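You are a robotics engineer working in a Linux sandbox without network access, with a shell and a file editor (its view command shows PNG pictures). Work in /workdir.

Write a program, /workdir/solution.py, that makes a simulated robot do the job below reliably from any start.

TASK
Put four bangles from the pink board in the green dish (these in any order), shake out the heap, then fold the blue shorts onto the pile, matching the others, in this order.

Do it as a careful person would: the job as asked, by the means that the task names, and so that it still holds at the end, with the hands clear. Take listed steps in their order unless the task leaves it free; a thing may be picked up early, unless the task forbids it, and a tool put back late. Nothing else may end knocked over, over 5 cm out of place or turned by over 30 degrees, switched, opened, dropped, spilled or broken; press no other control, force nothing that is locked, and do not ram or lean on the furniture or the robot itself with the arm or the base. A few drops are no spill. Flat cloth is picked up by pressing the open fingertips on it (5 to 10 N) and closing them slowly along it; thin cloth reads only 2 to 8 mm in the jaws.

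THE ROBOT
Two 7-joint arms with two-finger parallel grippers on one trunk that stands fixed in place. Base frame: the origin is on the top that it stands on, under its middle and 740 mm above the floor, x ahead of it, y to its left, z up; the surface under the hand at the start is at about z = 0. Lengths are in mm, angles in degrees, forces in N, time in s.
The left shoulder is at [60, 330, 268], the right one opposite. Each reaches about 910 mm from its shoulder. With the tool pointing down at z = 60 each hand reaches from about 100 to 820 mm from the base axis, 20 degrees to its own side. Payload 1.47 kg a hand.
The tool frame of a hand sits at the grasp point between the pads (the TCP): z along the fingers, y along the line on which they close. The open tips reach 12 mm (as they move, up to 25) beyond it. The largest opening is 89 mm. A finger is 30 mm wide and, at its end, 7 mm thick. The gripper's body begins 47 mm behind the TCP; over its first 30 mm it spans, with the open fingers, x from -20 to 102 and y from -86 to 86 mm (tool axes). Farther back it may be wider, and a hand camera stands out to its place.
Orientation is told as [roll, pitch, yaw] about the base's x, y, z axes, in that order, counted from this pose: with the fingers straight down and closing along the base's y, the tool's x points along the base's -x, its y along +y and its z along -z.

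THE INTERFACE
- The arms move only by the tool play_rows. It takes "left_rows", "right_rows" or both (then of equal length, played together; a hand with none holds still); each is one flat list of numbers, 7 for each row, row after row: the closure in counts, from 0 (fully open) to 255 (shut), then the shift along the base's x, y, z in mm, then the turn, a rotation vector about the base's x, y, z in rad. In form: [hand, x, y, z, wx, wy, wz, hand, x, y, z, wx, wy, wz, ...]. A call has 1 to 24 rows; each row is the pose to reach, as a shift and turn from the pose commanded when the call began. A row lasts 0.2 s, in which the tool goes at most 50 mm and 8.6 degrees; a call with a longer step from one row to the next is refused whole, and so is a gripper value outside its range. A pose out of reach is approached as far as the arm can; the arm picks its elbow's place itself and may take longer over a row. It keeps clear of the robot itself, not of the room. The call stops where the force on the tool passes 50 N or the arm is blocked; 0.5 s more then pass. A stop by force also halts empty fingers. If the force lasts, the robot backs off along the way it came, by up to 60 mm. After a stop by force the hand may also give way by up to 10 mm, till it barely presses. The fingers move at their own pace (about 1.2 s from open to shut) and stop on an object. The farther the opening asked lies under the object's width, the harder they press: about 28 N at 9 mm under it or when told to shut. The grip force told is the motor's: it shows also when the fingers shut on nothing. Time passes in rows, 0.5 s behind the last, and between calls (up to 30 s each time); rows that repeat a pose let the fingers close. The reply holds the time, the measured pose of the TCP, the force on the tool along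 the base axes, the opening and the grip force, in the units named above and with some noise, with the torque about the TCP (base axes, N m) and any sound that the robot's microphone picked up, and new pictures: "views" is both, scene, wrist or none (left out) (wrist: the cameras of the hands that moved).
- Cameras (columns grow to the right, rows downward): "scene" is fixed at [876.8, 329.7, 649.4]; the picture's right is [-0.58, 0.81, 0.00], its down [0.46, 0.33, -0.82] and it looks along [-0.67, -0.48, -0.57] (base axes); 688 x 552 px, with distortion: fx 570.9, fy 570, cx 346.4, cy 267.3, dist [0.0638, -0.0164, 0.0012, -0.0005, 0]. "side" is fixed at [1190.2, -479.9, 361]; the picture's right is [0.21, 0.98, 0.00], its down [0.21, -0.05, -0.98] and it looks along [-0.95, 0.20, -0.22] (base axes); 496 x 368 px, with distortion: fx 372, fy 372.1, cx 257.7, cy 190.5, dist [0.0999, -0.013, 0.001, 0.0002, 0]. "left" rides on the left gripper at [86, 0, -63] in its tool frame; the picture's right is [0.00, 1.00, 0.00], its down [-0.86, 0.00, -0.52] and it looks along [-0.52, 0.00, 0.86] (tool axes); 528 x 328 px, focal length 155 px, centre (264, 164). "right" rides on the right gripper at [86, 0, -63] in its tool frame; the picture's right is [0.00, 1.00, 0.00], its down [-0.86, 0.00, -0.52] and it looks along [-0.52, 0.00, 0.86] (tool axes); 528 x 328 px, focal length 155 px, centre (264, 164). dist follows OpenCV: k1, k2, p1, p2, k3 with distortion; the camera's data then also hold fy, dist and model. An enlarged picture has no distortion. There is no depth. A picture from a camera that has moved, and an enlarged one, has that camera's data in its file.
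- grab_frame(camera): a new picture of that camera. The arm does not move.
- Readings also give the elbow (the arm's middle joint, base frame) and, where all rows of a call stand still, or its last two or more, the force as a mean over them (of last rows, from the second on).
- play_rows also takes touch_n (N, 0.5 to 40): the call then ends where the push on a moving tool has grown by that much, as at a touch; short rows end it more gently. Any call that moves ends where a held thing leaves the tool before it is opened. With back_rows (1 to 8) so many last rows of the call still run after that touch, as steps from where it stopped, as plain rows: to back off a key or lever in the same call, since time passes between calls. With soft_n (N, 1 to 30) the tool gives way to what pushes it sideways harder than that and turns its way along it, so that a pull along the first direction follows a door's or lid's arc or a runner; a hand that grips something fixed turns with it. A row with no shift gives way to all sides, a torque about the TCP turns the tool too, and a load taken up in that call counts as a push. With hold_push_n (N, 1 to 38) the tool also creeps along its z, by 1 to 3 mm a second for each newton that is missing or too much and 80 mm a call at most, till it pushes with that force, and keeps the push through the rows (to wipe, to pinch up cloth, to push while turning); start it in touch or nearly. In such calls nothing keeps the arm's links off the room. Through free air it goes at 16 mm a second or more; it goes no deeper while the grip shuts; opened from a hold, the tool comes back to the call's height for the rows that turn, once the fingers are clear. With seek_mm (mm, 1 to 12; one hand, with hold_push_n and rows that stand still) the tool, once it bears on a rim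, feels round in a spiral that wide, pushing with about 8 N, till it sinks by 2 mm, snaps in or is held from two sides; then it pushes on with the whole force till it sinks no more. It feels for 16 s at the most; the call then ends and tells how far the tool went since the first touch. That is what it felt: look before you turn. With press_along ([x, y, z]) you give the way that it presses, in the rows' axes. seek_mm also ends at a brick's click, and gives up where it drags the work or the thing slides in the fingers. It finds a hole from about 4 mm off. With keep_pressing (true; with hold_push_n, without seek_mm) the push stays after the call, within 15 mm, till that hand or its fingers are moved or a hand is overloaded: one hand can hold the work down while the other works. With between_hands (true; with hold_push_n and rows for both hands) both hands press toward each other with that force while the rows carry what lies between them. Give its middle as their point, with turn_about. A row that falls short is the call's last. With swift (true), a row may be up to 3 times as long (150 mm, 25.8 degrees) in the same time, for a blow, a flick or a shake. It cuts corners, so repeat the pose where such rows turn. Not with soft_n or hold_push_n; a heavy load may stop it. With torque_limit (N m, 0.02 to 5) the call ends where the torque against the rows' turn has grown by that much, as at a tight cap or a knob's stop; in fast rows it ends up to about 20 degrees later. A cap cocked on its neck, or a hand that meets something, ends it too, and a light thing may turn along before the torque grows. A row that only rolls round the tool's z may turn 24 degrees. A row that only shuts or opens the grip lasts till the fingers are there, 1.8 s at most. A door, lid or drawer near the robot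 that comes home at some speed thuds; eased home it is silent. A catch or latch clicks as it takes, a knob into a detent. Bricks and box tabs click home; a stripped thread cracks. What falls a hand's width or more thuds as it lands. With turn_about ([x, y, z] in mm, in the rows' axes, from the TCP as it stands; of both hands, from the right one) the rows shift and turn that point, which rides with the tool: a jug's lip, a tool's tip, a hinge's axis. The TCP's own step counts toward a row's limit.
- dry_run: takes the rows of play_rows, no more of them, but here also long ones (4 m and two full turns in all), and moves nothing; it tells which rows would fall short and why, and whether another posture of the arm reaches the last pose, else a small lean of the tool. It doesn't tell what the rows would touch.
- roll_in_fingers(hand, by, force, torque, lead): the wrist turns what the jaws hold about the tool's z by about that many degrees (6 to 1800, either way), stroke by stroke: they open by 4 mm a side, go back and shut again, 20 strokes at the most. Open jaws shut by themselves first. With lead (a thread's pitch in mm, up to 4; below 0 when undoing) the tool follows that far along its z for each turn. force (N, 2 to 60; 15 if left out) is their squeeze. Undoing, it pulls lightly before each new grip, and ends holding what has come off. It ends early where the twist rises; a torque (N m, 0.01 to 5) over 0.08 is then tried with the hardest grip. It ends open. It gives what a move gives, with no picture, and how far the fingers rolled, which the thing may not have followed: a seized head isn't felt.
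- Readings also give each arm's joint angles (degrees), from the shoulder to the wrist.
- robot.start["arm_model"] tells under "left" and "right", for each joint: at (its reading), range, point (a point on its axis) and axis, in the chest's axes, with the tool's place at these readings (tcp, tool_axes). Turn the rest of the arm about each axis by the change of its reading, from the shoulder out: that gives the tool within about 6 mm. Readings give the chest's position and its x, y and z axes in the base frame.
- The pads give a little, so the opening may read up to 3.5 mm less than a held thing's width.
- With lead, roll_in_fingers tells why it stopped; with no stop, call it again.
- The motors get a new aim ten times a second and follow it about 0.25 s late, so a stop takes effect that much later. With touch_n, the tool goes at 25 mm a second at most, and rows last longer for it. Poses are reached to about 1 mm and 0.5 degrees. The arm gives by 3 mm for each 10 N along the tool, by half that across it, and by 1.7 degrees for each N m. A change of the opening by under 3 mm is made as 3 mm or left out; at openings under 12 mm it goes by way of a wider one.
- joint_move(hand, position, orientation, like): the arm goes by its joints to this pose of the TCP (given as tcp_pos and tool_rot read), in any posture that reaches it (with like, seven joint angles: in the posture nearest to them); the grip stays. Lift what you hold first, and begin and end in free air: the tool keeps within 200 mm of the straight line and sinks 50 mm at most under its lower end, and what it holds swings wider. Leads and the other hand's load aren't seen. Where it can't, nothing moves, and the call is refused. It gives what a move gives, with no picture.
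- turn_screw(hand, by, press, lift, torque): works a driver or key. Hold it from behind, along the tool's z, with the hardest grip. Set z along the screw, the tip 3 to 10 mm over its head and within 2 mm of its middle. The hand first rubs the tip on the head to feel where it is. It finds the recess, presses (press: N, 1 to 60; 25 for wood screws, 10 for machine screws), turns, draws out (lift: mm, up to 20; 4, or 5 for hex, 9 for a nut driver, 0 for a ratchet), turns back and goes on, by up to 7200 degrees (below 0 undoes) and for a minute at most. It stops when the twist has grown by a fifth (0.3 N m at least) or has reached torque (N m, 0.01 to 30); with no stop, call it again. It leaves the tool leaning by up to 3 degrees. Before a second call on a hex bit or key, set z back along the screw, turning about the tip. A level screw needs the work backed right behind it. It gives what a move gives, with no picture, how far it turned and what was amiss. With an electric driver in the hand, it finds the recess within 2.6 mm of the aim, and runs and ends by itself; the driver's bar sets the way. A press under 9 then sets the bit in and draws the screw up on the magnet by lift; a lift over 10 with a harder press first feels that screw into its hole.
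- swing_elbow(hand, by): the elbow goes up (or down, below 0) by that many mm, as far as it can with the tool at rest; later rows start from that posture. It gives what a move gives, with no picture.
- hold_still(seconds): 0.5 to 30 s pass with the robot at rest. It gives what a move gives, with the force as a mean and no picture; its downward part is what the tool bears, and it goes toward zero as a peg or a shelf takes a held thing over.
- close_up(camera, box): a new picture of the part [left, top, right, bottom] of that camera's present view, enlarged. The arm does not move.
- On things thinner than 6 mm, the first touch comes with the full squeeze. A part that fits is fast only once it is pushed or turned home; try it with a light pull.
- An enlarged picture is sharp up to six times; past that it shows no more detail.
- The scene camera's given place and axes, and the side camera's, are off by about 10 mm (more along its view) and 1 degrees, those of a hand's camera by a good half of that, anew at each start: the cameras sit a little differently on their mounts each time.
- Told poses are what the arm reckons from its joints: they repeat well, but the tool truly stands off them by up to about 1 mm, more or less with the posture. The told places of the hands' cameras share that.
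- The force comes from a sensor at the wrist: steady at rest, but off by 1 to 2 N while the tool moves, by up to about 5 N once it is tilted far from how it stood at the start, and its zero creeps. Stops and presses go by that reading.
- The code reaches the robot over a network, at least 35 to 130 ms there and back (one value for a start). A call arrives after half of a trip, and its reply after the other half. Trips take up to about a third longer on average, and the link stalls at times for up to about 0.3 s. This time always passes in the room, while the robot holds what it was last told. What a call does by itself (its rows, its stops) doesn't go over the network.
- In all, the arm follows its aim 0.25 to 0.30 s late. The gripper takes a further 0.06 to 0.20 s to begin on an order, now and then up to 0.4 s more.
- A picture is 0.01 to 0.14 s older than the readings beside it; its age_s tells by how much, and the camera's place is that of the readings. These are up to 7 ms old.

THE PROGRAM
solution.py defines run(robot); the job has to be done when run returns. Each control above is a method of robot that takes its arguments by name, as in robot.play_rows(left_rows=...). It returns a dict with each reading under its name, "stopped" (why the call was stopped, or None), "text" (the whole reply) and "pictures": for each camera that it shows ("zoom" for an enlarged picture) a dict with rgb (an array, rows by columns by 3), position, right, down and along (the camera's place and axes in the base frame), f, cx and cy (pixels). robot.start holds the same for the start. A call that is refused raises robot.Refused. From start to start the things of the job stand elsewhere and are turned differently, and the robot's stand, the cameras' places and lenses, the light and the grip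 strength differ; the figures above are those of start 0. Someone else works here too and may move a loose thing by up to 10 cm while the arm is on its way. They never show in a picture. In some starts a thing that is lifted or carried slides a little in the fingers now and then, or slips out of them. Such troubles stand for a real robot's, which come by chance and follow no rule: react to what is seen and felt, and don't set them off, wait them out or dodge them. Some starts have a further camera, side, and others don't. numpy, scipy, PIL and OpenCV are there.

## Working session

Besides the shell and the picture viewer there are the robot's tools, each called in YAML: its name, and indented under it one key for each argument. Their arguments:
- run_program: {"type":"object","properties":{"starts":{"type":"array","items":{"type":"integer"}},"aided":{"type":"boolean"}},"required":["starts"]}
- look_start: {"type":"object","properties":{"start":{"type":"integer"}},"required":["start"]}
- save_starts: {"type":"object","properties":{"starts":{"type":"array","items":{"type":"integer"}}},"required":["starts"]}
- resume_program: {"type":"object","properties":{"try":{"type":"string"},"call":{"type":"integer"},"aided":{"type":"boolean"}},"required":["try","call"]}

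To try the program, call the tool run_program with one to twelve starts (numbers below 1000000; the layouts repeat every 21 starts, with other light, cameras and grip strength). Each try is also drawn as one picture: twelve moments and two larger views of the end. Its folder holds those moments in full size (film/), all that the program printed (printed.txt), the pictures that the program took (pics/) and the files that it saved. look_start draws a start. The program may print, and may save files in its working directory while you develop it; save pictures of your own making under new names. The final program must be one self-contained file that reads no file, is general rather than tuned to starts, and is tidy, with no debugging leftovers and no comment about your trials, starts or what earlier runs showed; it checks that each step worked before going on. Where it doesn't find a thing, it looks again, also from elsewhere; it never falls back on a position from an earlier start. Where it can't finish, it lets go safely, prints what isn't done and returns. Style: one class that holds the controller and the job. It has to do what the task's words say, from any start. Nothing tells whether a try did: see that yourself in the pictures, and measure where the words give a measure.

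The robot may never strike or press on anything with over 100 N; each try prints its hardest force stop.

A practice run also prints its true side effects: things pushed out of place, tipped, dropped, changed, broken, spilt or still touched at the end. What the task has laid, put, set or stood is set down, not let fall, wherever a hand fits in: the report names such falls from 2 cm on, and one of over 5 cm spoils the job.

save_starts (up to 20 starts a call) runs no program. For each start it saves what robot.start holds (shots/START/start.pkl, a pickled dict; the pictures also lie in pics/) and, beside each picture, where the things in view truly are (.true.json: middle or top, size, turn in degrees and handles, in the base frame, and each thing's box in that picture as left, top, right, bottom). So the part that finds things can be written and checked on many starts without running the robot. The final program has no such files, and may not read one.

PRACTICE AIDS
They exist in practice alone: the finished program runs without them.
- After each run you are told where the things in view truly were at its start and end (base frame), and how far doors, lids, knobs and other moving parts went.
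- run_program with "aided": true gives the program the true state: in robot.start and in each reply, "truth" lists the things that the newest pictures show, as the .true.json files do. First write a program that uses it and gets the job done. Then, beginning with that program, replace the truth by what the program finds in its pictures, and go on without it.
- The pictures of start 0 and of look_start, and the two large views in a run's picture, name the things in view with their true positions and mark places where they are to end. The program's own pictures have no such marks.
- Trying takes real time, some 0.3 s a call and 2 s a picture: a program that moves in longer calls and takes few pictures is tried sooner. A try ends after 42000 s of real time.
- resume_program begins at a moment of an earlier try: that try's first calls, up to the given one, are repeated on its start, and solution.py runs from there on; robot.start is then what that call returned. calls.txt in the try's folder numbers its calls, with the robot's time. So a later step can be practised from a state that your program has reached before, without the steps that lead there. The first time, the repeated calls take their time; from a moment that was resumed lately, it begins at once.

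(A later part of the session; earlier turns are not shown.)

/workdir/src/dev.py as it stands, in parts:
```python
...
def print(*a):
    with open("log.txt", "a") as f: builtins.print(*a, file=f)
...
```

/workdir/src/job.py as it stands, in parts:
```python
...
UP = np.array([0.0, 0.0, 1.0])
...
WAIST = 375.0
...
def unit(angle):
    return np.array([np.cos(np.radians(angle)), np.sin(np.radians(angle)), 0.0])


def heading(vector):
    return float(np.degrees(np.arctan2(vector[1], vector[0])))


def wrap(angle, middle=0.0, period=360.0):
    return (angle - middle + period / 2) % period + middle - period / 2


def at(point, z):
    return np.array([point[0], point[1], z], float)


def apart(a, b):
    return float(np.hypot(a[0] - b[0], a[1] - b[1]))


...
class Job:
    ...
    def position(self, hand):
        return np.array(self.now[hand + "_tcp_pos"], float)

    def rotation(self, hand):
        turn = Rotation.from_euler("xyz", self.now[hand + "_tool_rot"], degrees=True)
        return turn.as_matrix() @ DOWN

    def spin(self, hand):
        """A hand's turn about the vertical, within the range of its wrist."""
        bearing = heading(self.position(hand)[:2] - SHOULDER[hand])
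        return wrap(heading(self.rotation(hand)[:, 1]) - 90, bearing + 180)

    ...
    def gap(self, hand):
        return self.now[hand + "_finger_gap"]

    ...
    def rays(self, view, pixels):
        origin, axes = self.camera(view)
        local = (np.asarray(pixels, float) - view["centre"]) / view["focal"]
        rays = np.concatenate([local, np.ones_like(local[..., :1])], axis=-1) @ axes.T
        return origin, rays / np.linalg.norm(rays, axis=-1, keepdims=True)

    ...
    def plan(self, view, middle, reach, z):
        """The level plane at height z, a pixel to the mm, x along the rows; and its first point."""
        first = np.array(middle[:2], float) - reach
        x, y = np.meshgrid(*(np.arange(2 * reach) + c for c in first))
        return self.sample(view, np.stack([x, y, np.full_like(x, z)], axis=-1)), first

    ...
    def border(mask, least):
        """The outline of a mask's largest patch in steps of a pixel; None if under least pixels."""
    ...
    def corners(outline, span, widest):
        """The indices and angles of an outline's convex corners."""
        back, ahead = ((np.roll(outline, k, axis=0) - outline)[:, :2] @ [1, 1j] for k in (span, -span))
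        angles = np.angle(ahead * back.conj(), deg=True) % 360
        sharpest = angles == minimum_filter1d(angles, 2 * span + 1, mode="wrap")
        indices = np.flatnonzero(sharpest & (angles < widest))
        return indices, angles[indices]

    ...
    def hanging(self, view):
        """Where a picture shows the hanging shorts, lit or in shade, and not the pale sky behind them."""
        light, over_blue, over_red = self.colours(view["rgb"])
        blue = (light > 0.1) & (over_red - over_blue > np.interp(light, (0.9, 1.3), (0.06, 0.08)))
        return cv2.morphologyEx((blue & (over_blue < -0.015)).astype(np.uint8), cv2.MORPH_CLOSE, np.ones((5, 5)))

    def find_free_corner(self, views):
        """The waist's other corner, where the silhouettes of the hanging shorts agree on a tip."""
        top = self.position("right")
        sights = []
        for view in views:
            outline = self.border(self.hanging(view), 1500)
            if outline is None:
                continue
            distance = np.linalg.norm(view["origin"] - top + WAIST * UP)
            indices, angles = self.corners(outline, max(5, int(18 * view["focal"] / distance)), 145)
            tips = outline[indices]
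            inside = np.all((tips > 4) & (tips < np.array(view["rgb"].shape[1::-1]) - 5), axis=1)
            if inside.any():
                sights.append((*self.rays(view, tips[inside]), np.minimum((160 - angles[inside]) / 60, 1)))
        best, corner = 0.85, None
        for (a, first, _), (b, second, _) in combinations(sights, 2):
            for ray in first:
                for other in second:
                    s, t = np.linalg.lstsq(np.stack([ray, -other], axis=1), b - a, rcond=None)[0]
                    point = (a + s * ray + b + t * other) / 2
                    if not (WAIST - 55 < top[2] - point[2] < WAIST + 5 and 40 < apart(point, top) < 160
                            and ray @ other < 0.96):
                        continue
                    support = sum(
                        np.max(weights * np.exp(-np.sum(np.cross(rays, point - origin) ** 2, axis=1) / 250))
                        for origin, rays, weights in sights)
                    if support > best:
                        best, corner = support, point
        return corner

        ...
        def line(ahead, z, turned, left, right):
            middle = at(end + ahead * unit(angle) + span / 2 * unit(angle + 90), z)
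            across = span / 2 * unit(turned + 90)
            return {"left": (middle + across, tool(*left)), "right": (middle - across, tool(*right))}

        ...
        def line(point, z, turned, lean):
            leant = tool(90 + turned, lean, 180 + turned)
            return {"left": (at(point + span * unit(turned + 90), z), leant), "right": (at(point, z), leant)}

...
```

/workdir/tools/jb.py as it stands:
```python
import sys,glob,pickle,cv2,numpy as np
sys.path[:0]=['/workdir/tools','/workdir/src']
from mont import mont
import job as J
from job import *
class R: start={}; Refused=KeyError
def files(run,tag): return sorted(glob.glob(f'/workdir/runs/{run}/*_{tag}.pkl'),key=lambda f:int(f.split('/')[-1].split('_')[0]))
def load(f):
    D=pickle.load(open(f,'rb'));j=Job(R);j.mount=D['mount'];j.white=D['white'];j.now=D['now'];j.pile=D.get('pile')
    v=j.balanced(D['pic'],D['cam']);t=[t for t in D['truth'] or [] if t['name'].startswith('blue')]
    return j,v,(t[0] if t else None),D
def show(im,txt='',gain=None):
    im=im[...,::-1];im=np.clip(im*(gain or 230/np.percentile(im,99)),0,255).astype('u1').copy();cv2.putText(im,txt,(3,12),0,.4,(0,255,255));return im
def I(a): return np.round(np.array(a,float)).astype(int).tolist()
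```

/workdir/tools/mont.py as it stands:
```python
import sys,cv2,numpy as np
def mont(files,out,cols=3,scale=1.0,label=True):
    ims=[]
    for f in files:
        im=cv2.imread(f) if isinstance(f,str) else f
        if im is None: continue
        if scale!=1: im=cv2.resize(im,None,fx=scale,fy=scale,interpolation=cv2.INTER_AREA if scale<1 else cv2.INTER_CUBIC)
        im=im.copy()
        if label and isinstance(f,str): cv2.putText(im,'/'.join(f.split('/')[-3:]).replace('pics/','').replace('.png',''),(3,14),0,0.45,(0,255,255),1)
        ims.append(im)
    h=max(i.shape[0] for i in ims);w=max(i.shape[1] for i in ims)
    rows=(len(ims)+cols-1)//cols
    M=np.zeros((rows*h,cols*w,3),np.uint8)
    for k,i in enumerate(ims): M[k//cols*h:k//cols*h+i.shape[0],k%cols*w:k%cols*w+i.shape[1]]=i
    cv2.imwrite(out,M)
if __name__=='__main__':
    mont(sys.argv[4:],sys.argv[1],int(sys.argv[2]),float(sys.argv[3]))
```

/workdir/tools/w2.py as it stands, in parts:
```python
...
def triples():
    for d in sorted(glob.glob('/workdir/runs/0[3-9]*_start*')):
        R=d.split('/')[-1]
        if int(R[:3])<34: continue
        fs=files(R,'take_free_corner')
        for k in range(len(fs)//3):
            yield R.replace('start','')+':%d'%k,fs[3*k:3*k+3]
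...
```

View /workdir/tmp/a.png

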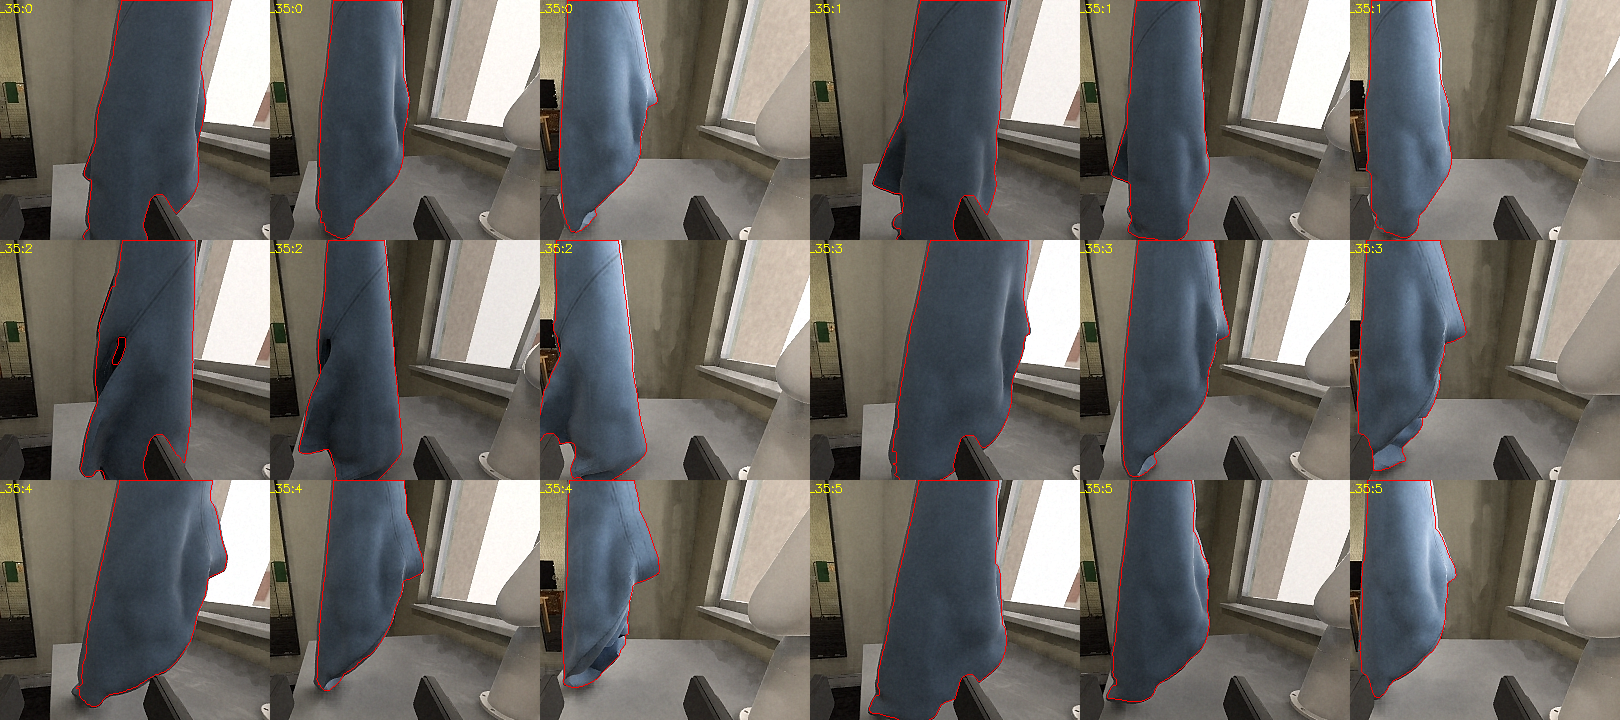

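```bash
cd /workdir; cat > tmp/f1.py <<'E'
import sys;sys.path[:0]=['/workdir/tools']
from jb import *
from w2 import triples
T=dict(triples())
def cands(self,views):
    top = self.position("right"); sights=[]
    for view in views:
        outline = self.border(self.hanging(view), 1500)
        if outline is None: continue
        distance = np.linalg.norm(view["origin"] - top + WAIST * UP)
        indices, angles = self.corners(outline, max(5, int(18 * view["focal"] / distance)), 145)
        tips = outline[indices]
        inside = np.all((tips > 4) & (tips < np.array(view["rgb"].shape[1::-1]) - 5), axis=1)
        if inside.any(): sights.append((*self.rays(view, tips[inside]), np.minimum((160 - angles[inside]) / 60, 1)))
    out=[]
    for (a, first, _), (b, second, _) in combinations(sights, 2):
        for ray in first:
            for other in second:
                s, t = np.linalg.lstsq(np.stack([ray, -other], axis=1), b - a, rcond=None)[0]
                point = (a + s * ray + b + t * other) / 2
                support = sum(np.max(weights * np.exp(-np.sum(np.cross(rays, point - origin) ** 2, axis=1) / 250)) for origin, rays, weights in sights)
                if support>.5 and 200<top[2]-point[2]<420: out.append((round(support,2),round(top[2]-point[2]),round(apart(point,top)),round(wrap(heading(point-top),150)),round(ray@other,2)))
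    return sorted(out,reverse=True)[:4]
for n in T:
    if any(n.startswith(p) for p in sys.argv[1:]):
        L=[load(f) for f in T[n]];j=L[-1][0];print(n,round(j.spin('right')),round(j.gap('right'),1),cands(j,[l[1] for l in L]))
E
python tmp/f1.py 052_ | sed 's/np.float64//g'; sed -n 20,32p runs/052_start35/log.txt | cut -c1-250
```

```text
052_21:0 106 7.1 [((1.99), 339, 93, 166, (0.94)), ((1.99), 338, 93, 166, (0.95)), ((1.99), 338, 93, 166, (0.8)), ((0.61), 334, 279, 79, (0.75))]
052_22:0 107 7.6 [((1.95), 335, 86, 175, (0.81)), ((1.92), 336, 92, 179, (0.96)), ((1.92), 336, 86, 170, (0.94)), ((0.62), 338, 269, 79, (0.73))]
052_25:0 107 8.4 [((2.07), 332, 102, 165, (0.8)), ((2.03), 334, 102, 169, (0.94)), ((2.02), 333, 98, 161, (0.95)), ((0.55), 338, 275, 79, (0.69))]
052_27:0 106 4.9 [((1.94), 339, 98, 174, (0.81)), ((1.91), 339, 97, 170, (0.94)), ((1.89), 339, 103, 177, (0.96))]
052_31:0 106 6.9 [((1.97), 332, 100, 147, (0.93)), ((1.97), 331, 100, 149, (0.95)), ((1.97), 331, 99, 148, (0.76)), ((0.6), 407, 201, 82, (0.75))]
052_32:0 107 6.8 [((1.82), 344, 87, 155, (0.77)), ((1.81), 345, 86, 156, (0.94)), ((1.81), 344, 86, 153, (0.95)), ((0.84), 413, 194, 82, (0.77))]
052_33:0 107 6.7 [((2.02), 341, 78, 154, (0.77)), ((2.02), 340, 79, 156, (0.95)), ((2.02), 340, 78, 153, (0.93)), ((0.82), 411, 194, 81, (0.76))]
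052_34:0 107 7.6 [((2.01), 336, 99, 172, (0.81)), ((2.0), 338, 100, 174, (0.95)), ((2.0), 337, 96, 169, (0.96)), ((0.53), 340, 270, 79, (0.71))]
052_35:0 106 3.8 [((0.61), 383, 245, 62, (0.94))]
052_35:1 162 3.5 [((1.88), 388, 218, 64, (0.64)), ((0.99), 396, 228, 63, (0.65)), ((0.98), 420, 156, 72, (0.44))]
052_35:2 213 3.5 [((1.05), 401, 227, 65, (0.65))]
052_35:3 47 3.8 [((1.64), 320, 98, 163, (0.94)), ((1.64), 319, 98, 162, (0.95)), ((1.63), 318, 98, 163, (0.79)), ((0.6), 332, 281, 79, (0.7))]
052_35:4 106 6.3 [((1.4), 316, 104, 162, (0.79)), ((1.4), 315, 105, 163, (0.95)), ((1.4), 314, 104, 161, (0.94))]
052_35:5 162 6.3 [((0.62), 417, 213, 61, (0.77))]
052_35:6 212 6.3 [((1.36), 387, 223, 63, (0.62)), ((1.18), 415, 168, 69, (0.39)), ((0.68), 396, 230, 62, (0.64))]
052_35:7 47 5.9 [((1.35), 303, 120, 128, (0.9)), ((1.35), 303, 119, 128, (0.69)), ((1.35), 302, 119, 129, (0.93))]
052_35:8 106 7.3 [((1.54), 315, 86, 138, (0.73)), ((1.53), 316, 84, 140, (0.92)), ((1.5), 314, 85, 135, (0.94)), ((0.57), 390, 199, 83, (0.72))]
052_35:9 161 6.6 [((1.01), 315, 78, 181, (0.95))]
052_35:10 212 6.3 [((1.53), 380, 225, 64, (0.58)), ((1.19), 386, 232, 62, (0.62)), ((0.71), 381, 248, 61, (0.68))]
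052_35:11 48 6.3 [((0.98), 303, 107, 110, (0.91)), ((0.89), 403, 193, 64, (0.77)), ((0.79), 390, 190, 63, (0.75)), ((0.71), 378, 211, 85, (0.63))]
052_35:12 107 6.6 [((1.37), 312, 96, 133, (0.71)), ((1.29), 311, 89, 138, (0.92)), ((1.26), 312, 96, 126, (0.93))]
052_35:13 162 6.3 [((1.39), 314, 86, 171, (0.8)), ((1.38), 315, 86, 168, (0.94)), ((1.37), 313, 89, 174, (0.96))]
052_35:14 212 6.3 []
052_35:15 48 5.2 [((0.99), 300, 111, 107, (0.91)), ((0.92), 419, 183, 61, (0.82)), ((0.88), 408, 153, 67, (0.46)), ((0.65), 404, 197, 64, (0.77))]
052_36:0 107 6.6 [((1.08), 335, 96, 146, (0.94)), ((0.89), 410, 182, 83, (0.78))]
052_37:0 106 6.8 [((1.89), 341, 87, 160, (0.95)), ((1.89), 341, 87, 157, (0.94)), ((1.89), 341, 86, 158, (0.78)), ((0.74), 408, 197, 82, (0.75))]
052_38:0 107 8.0 [((2.14), 347, 98, 165, (0.95)), ((2.14), 346, 99, 166, (0.8)), ((2.13), 348, 99, 167, (0.94)), ((0.59), 337, 277, 79, (0.72))]
  joint_move right [6, -59, -42, 112, -30, 102, -33] -> [-73, -30, -6, 114, 10, 92, -78] None
  corners [(2.01, [-11, -690], -51), (0.54, [279, -703], 158)]
  joint_move right [-75, -10, -22, 107, 10, 84, -98] -> [-93, -14, -3, 145, -1, 49, -45] None
  corners [(1.95, [-13, -687], -54), (-1.62, [218, -626], -180)]
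  shut #101 t=120 | r p[18, -694, 28] f[2, -1, 7] g8.0/18 q[-92, 5, -5, 151, 1, 24, -43]
pick_corner #101 t=120 | l p[330, 329, 380] f[0, 1, 0] g88.9/0 q[10, -39, -6, 126, -4, 94, -115] | r p[18, -694, 28] f[2, -1, 7] g8.0/18 q[-92, 5, -5, 151, 1, 24, -43]
lift #103 t=125 | l p[330, 329, 380] f[0, 1, 0] g88.9/0 q[10, -39, -6, 125, -4, 94, -115] | r p[118, -755, 620] f[0, 0, -3] g3.8/28 q[-83, -9, 1, 67, 0, 97, -28]
  W2 False true None
  W2 False true None
  W2 False true None
  W2 False true None
take_free_corner #135 t=173 | l p[381, -170, 220] f[0, 0, 0] g88.9/0 q[23, 24, 17, 130, 127, 78, -163] | r p[420, -420, 631] f[0, 0, -3] g3.8/28 q[-88, -25, 34, 70, 37, 110, 95]
fold_once #135 t=173 | l p[381, -170, 220] f[0, 0, 0] g88.9/0 q[23, 24, 17, 130, 127, 78, -163] | r p[420, -420, 631] f[0, 0, -3] g3.8/28 q[-88, -25, 34, 70, 37, 110, 95]
```

save_starts:
  starts: [35]

```text
shots/35: start.pkl, pics/000_scene.true.json, pics/000_right.true.json, pics/000_left.true.json, pics/000_side.true.json
```

```bash
cd /workdir; cat > tmp/f2.py <<'E'
import sys;sys.path[:0]=['/workdir/tools']
from jb import *
out=[]
for s in (21,22,25,27,31,32,33,34,35,36,37,38):
    f=files(f'052_start{s}','take_free_corner')[4 if s==350 else 1]
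    if s==35: f=files(f'052_start{s}','take_free_corner')[13]
    j,v,t,D=load(f);im=D['pic']['rgb'][:,:,::-1].copy()
    cv2.putText(im,str(s)+' f%.0f'%D['pic']['f'],(3,12),0,.5,(0,255,255))
    for y in range(0,328,40): cv2.line(im,(130,y),(400,y),(0,0,255),1)
    out.append(im[:,130:400])
    print(s,D['mount']['right'].round(1))
mont(out,'tmp/a.png',6)
E
python tmp/f2.py
```

```text
21 [ 3.2 -1.2 -5.2 -0.6  0.2 -0.1]
22 [ 5.1 -2.3  2.7 -0.1 -0.3 -0.5]
25 [ -3.3  -0.9 -12.9  -0.4  -0.4  -0.2]
27 [ 2.7 -4.5 18.3 -0.   0.  -0.6]
31 [-2.8 -2.4  3.6 -0.2 -0.3  0.2]
32 [ 1.4  1.2 -5.1 -0.7 -0.2 -0.1]
33 [-2.6  1.4  5.  -0.9 -0.2  0.2]
34 [ 1.5 -1.8  4.6 -0.4  0.1 -0. ]
35 [  0.5   0.  -10.7  -0.2   0.3  -0.1]
36 [ 1.1 -0.8  0.5 -0.1 -0.1  0.3]
37 [ 1.1 -1.2 -0.7 -0.3 -0.  -0.2]
38 [ 1.4 -3.4  9.5 -0.2 -0.8 -0.1]
```

View /workdir/tmp/a.png

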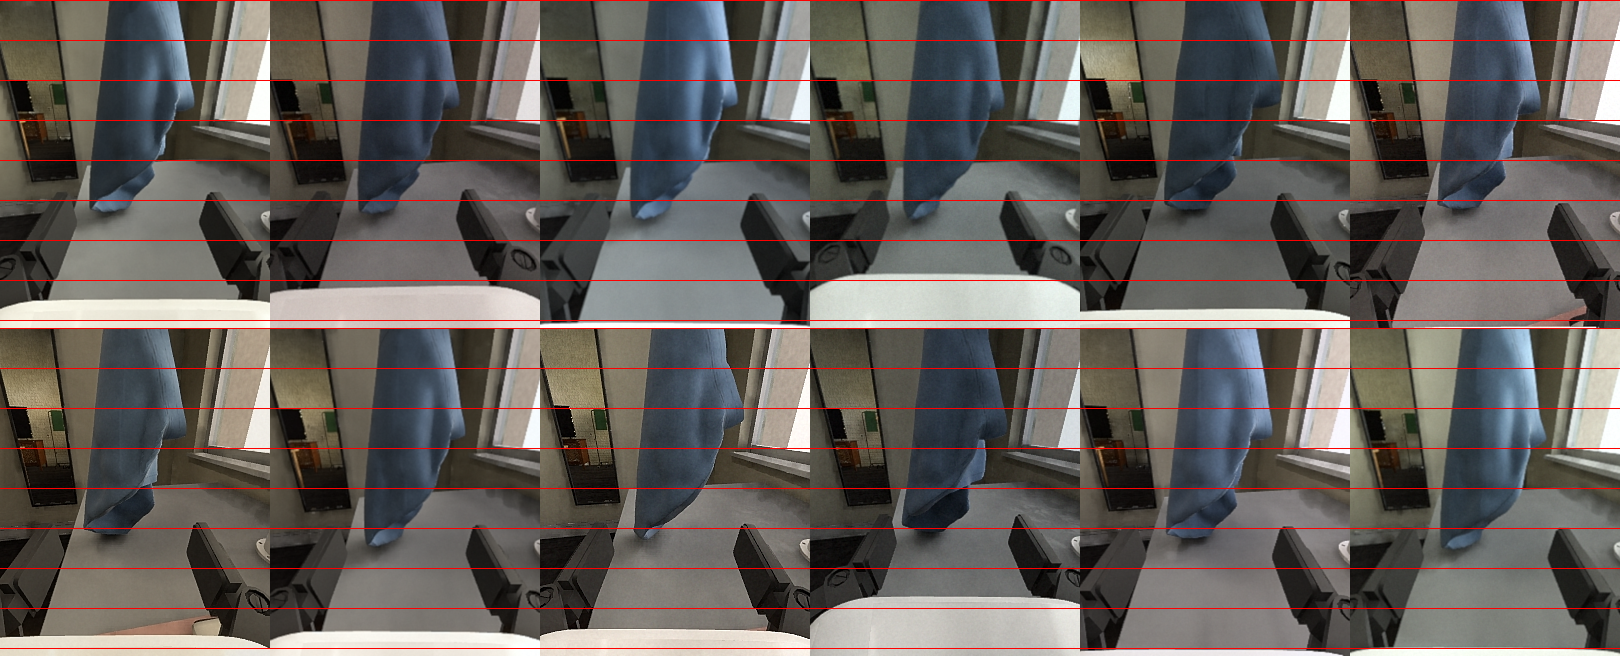

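```bash
cd /workdir; python - <<'E'
import json,glob,numpy as np
for s in sorted(int(d.split('/')[-1]) for d in glob.glob('shots/*')):
    T=json.load(open(glob.glob(f'shots/{s}/pics/*scene*.true.json')[0]))['things']
    b=[t for t in T if t['name'].startswith('blue')][0]; p=[t for t in T if t['name'].startswith('folded cream')][0]
    if s in (14,35): print(b,p,sep='\n')
    print(s,b.get('size'),p.get('size'),b.get('flat_size'))
E
grep -n "hung\|W2" runs/04[27]_start14/log.txt runs/05[01]_start14/log.txt | cut -c1-200; sed -n 33,48p runs/052_start35/log.txt | cut -c1-220
```

```text
0 None [319.0, 280.0, 19.0] None
1 None [319.0, 280.0, 19.0] None
2 None [319.0, 280.0, 19.0] None
3 None [319.0, 280.0, 19.0] None
4 None [319.0, 280.0, 19.0] None
5 None [319.0, 280.0, 19.0] None
6 None [319.0, 280.0, 19.0] None
7 None [319.0, 280.0, 19.0] None
8 None [319.0, 280.0, 19.0] None
9 None [319.0, 280.0, 19.0] None
10 None [319.0, 280.0, 19.0] None
11 None [319.0, 280.0, 19.0] None
12 None [319.0, 280.0, 19.0] None
13 None [319.0, 280.0, 19.0] None
{'name': 'blue denim shorts', 'centre': [122.0, -752.0, 33.0], 'corners': [[274.0, -708.0, 15.0], [71.0, -629.0, 5.0], [-37.0, -814.0, 4.0], [217.0, -859.0, 6.0]], 'top_z': 113.0, 'own_corners': [[52.0, -817.0, 1.0], [168.0, -797.0, 1.0], [173.0, -730.0, 3.0], [-2.0, -693.0, 6.0]], 'lies_open': 0.24, 'neck': [158.0, -654.0, 1.0], 'box': [86, 223, 212, 322]}
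{'name': 'folded cream shorts', 'centre': [230.0, -41.0, 34.0], 'size': [319.0, 280.0, 19.0], 'yaw': 87.0, 'tilt': 0, 'foot_top_z': [25.0, 43.0], 'box': [438, 216, 566, 306]}
14 None [319.0, 280.0, 19.0] None
15 None [319.0, 280.0, 19.0] None
16 None [319.0, 280.0, 19.0] None
17 None [319.0, 280.0, 19.0] None
18 None [319.0, 280.0, 19.0] None
19 None [319.0, 280.0, 19.0] None
{'name': 'blue denim shorts', 'centre': [122.0, -752.0, 33.0], 'corners': [[274.0, -708.0, 15.0], [71.0, -629.0, 5.0], [-37.0, -814.0, 4.0], [217.0, -859.0, 6.0]], 'top_z': 113.0, 'own_corners': [[52.0, -817.0, 1.0], [168.0, -797.0, 1.0], [173.0, -730.0, 3.0], [-2.0, -693.0, 6.0]], 'lies_open': 0.24, 'neck': [158.0, -654.0, 1.0], 'box': [71, 300, 238, 425]}
{'name': 'folded cream shorts', 'centre': [230.0, -41.0, 34.0], 'size': [319.0, 280.0, 19.0], 'yaw': 87.0, 'tilt': 0, 'foot_top_z': [25.0, 43.0], 'box': [383, 204, 561, 290]}
35 None [319.0, 280.0, 19.0] None
runs/042_start14/log.txt:27:  W2 [339, -376, 291] true [335.0, -373.0, 282.0]
runs/050_start14/log.txt:29:  W2 [325, -404, 294] true [323.0, -401.0, 284.0]
runs/051_start14/log.txt:16:  W2 [328, -408, 295] true [326.0, -405.0, 284.0]
with the shorts: the waistband's other end was not caught
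  opening #135 t=173 | l p[381, -170, 220] f[0, 0, 0] g88.9/0 q[23, 24, 17, 130, 127, 78, -163]
  joint_move left [23, 24, 17, 130, 127, 78, -163] -> [2, -39, -1, 126, -1, 93, -119] None
  opening #142 t=189 | r p[-10, -679, 50] f[1, 1, 0] g3.5/27 q[-94, -1, -7, 152, 0, 28, -22]
put_down #144 t=192 | l p[330, 330, 380] f[0, 0, 0] g88.9/0 q[2, -39, -1, 126, -1, 93, -119] | r p[-10, -679, 200] f[0, 0, 0] g50.0/0 q[-96, -21, -5, 142, -2, 58, -20]
  corners [(1.55, [-38, -684], -36), (0.06, [510, -464], 131)]
  joint_move right [-70, -42, -1, 119, 12, 98, -69] -> [-97, -15, -4, 147, -1, 49, -64] None
  corners [(1.96, [-36, -671], -40), (-1.86, [-36, -676], 60)]
  shut #157 t=207 | r p[-6, -670, 31] f[2, 2, 7] g8.8/24 q[-95, 2, -6, 154, 1, 24, -61]
pick_corner #157 t=207 | l p[330, 330, 380] f[0, 0, 0] g88.9/0 q[2, -39, -1, 126, -1, 93, -119] | r p[-6, -670, 31] f[2, 2, 7] g8.8/24 q[-95, 2, -6, 154, 1, 24, -61]
lift #159 t=212 | l p[330, 330, 380] f[0, 0, 0] g88.9/0 q[2, -39, -1, 126, -1, 93, -119] | r p[293, -592, 620] f[0, 0, -3] g6.3/18 q[-85, -25, 18, 79, 16, 100, -20]
  W2 False true None
  W2 False true None
  W2 False true None
  W2 False true None
take_free_corner #191 t=256 | l p[380, -169, 220] f[0, 0, 0] g88.9/0 q[13, 25, 27, 130, 125, 75, -165] | r p[420, -420, 630] f[0, 0, -3] g5.9/17 q[-98, -28, 37, 69, 43, 114, 92]
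```

```bash
cd /workdir; python tools/w2.py | tail -12; sed -i 's/if not (WAIST - 55 < top\[2\] - point\[2\] < WAIST + 5/if not (WAIST - 85 < top[2] - point[2] < WAIST + 5/' src/job.py; python tools/w2.py | tail -12
```

```text
034_13:0 36 122 348 [-11, 19, 7] 23
034_3:0 117 102 352 [-15, -21, 1] 26
050_15:2 122 83 337 [-23, -10, -3] 25
034_6:0 125 111 342 [6, 13, 18] 23
051_5:0 134 77 344 [-16, -23, 8] 29
050_5:0 137 82 342 [-13, -17, 6] 22
042_13:2 162 52 363 None None
89 good 59 bad 6 median [2. 1. 6.]
034_13:0 36 122 348 [-11, 19, 7] 23
034_3:0 117 102 352 [-15, -21, 1] 26
050_15:2 122 83 337 [-23, -10, -3] 25
034_6:0 125 111 342 [6, 13, 18] 23
051_5:0 134 77 344 [-16, -23, 8] 29
050_5:0 137 82 342 [-13, -17, 6] 22
042_13:2 162 52 363 None None
89 good 59 bad 6 median [2. 1. 6.]
```

```bash
cd /workdir; cat > tmp/f3.py <<'E'
import sys;sys.path[:0]=['/workdir/tools']
from jb import *
out=[]
for s,ks in ((35,(1,3,5,7)),(21,(1,)),(36,(1,))):
    fs=files(f'052_start{s}','pick_corner')
    for k in ks:
        j,v,t,D=load(fs[k]);p=j.position('right')
        im,first=j.plan(v,p,130,8);im=show(im,f'{s} {k}');c=I(p[:2]-first);cv2.circle(im,c,3,(0,0,255),-1)
        a=j.rotation('right')[:2,1]*20;cv2.line(im,I(c-a),I(c+a),(0,0,255),1)
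        out.append(cv2.resize(im,None,fx=2,fy=2))
mont(out,'tmp/a.png',3)
E
python tmp/f3.py
```

```text
(no output)
```

View /workdir/tmp/a.png

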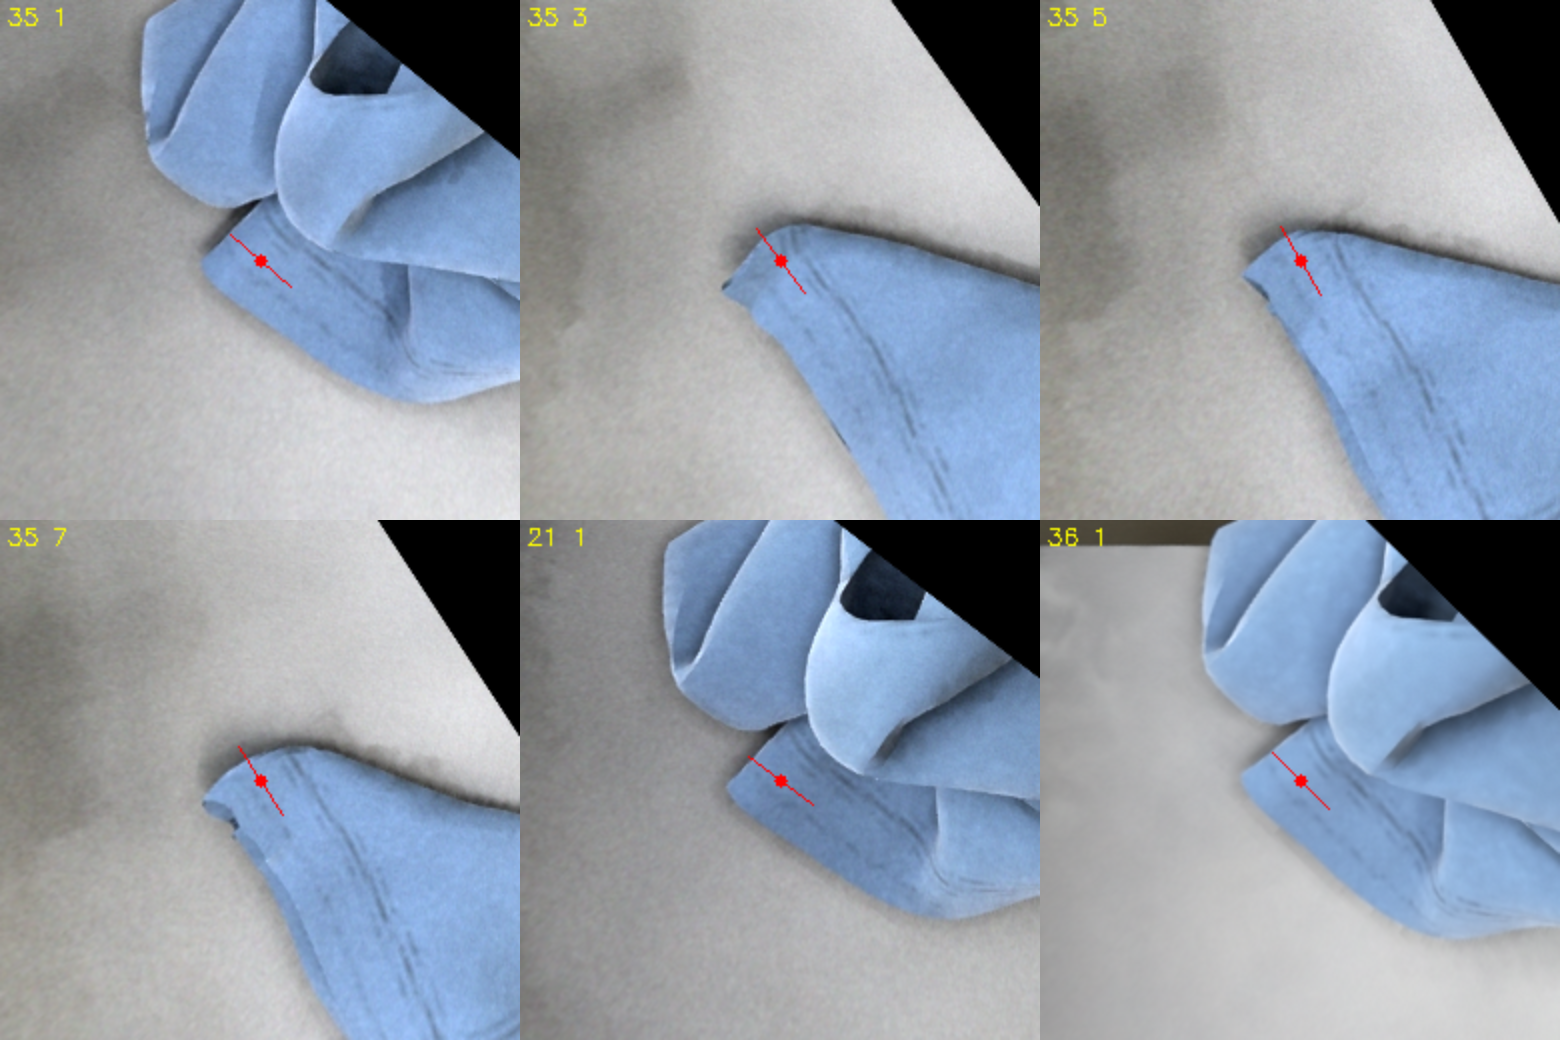

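```bash
cd /workdir; cat > tmp/f4.py <<'E'
import sys;sys.path[:0]=['/workdir/tools']
from jb import *
import os
# finals from above (rectified) and the scene crop
out=[]
R=sys.argv[1]
for s in sys.argv[2:]:
    fs=sorted(glob.glob(f'runs/{R}_start{s}/*.pkl'),key=lambda f:int(f.split('/')[-1].split('_')[0]))
    j,v,t,D=load(fs[-2]);c,a=j.pile;m=c-140*unit(a)+160*unit(a+90)
    im,_=j.plan(v,m,190,60);im=show(im,str(s))
    P=pickle.load(open(fs[-1],'rb'))['pic'];q=np.array([P[k] for k in('right','down','along')])@(at(m,50)-P['position']);p=q[:2]/q[2]*P['f']+[P['cx'],P['cy']];h=P['f']*210/q[2]
    M=np.array([[190/h,0,190-p[0]*190/h],[0,190/h,125-p[1]*190/h]]);sc=cv2.warpAffine(P['rgb'][...,::-1].copy(),M,(380,250),flags=cv2.INTER_CUBIC)
    out.append(np.vstack([im,sc]))
mont(out,'tmp/a.png',4)
E
python tmp/f4.py 052 21 22 25 27 31 32 33 38
```

```text
(no output)
```

View /workdir/tmp/a.png

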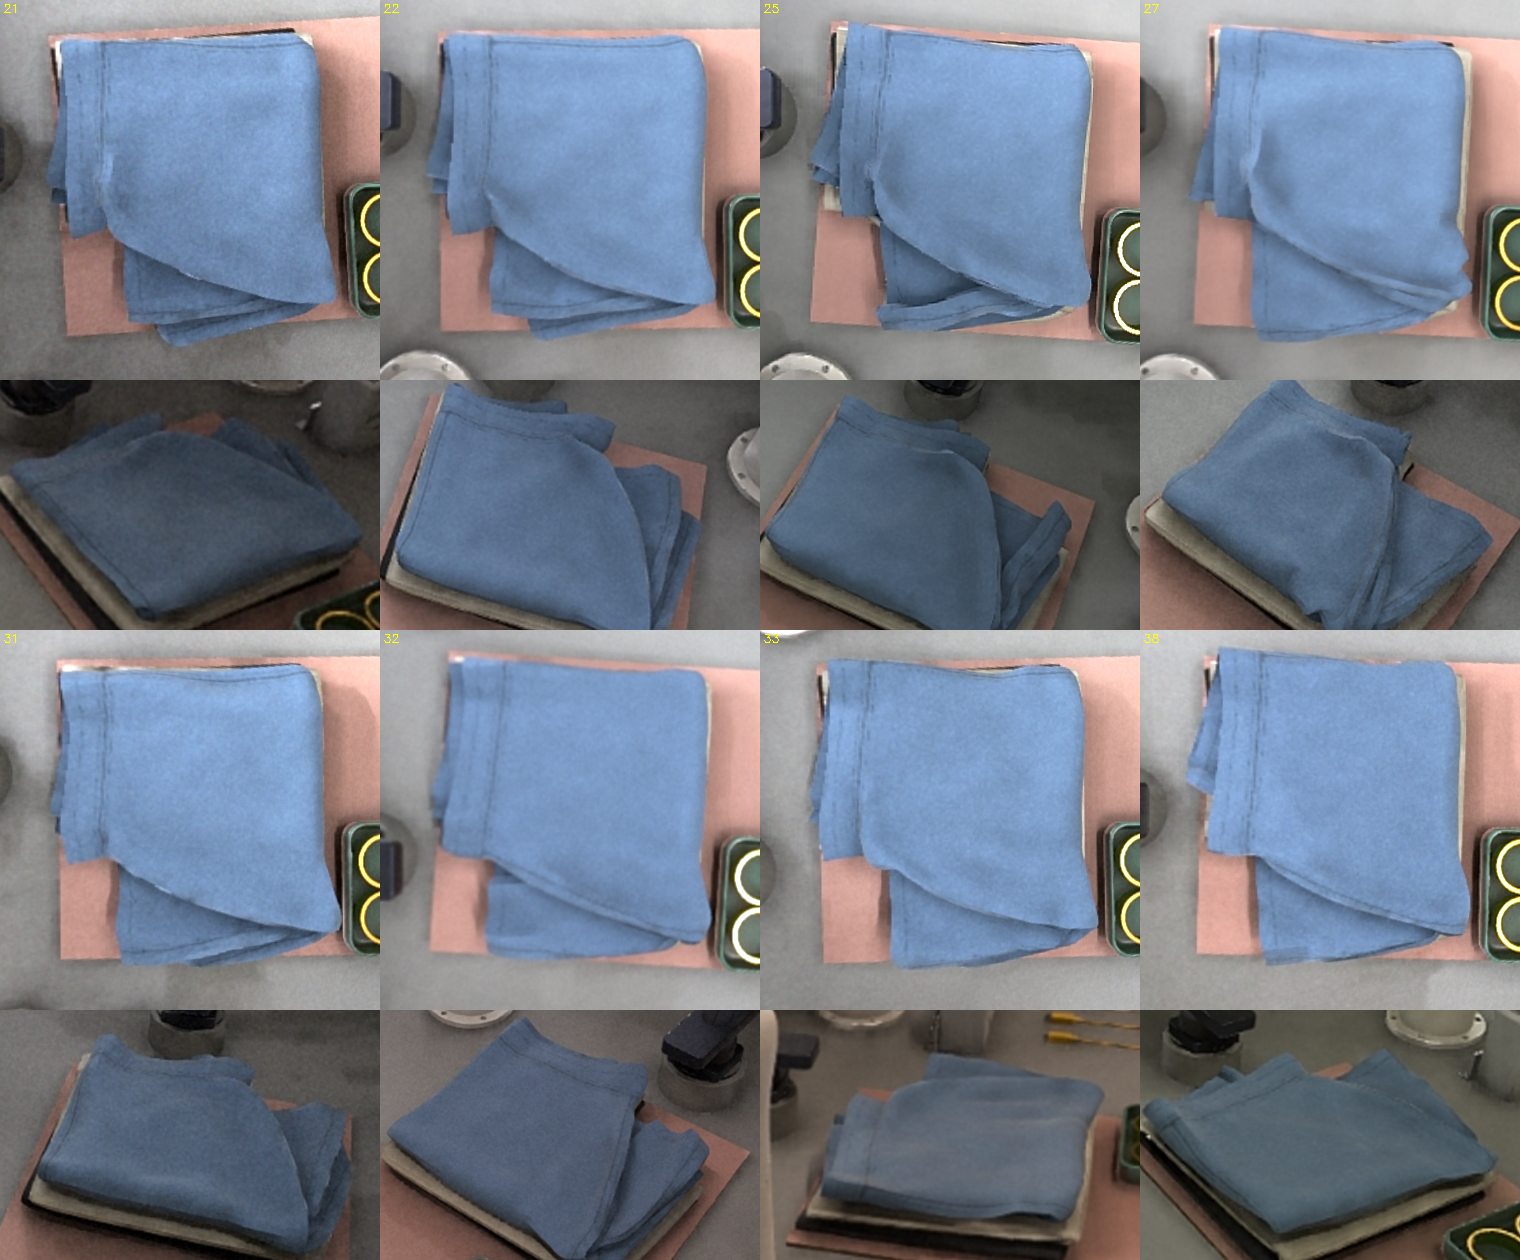

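```bash
cd /workdir; cat > tmp/f5.py <<'E'
import sys;sys.path[:0]=['/workdir/tools']
from jb import *
import os
# open lay and halved from above (rectified)
out=[]
R=sys.argv[1]
for s in sys.argv[2:]:
    fs=sorted(glob.glob(f'runs/{R}_start{s}/*.pkl'),key=lambda f:int(f.split('/')[-1].split('_')[0]))
    k=max(i for i,f in enumerate(fs) if f.endswith('take_free_corner.pkl'))
    zs=[f for f in fs[k+1:] if pickle.load(open(f,'rb'))['cam']=='right']
    j,v,t,D=load(zs[1]);im,_=j.plan(v,(390,-330),330,8);im=show(im[:,80:600],str(s))
    out.append(cv2.resize(im,None,fx=.75,fy=.75,interpolation=cv2.INTER_AREA))
mont(out,'tmp/a.png',4)
E
python tmp/f5.py 052 21 22 25 27 31 32 33 38 34 36 37
```

```text
(no output)
```

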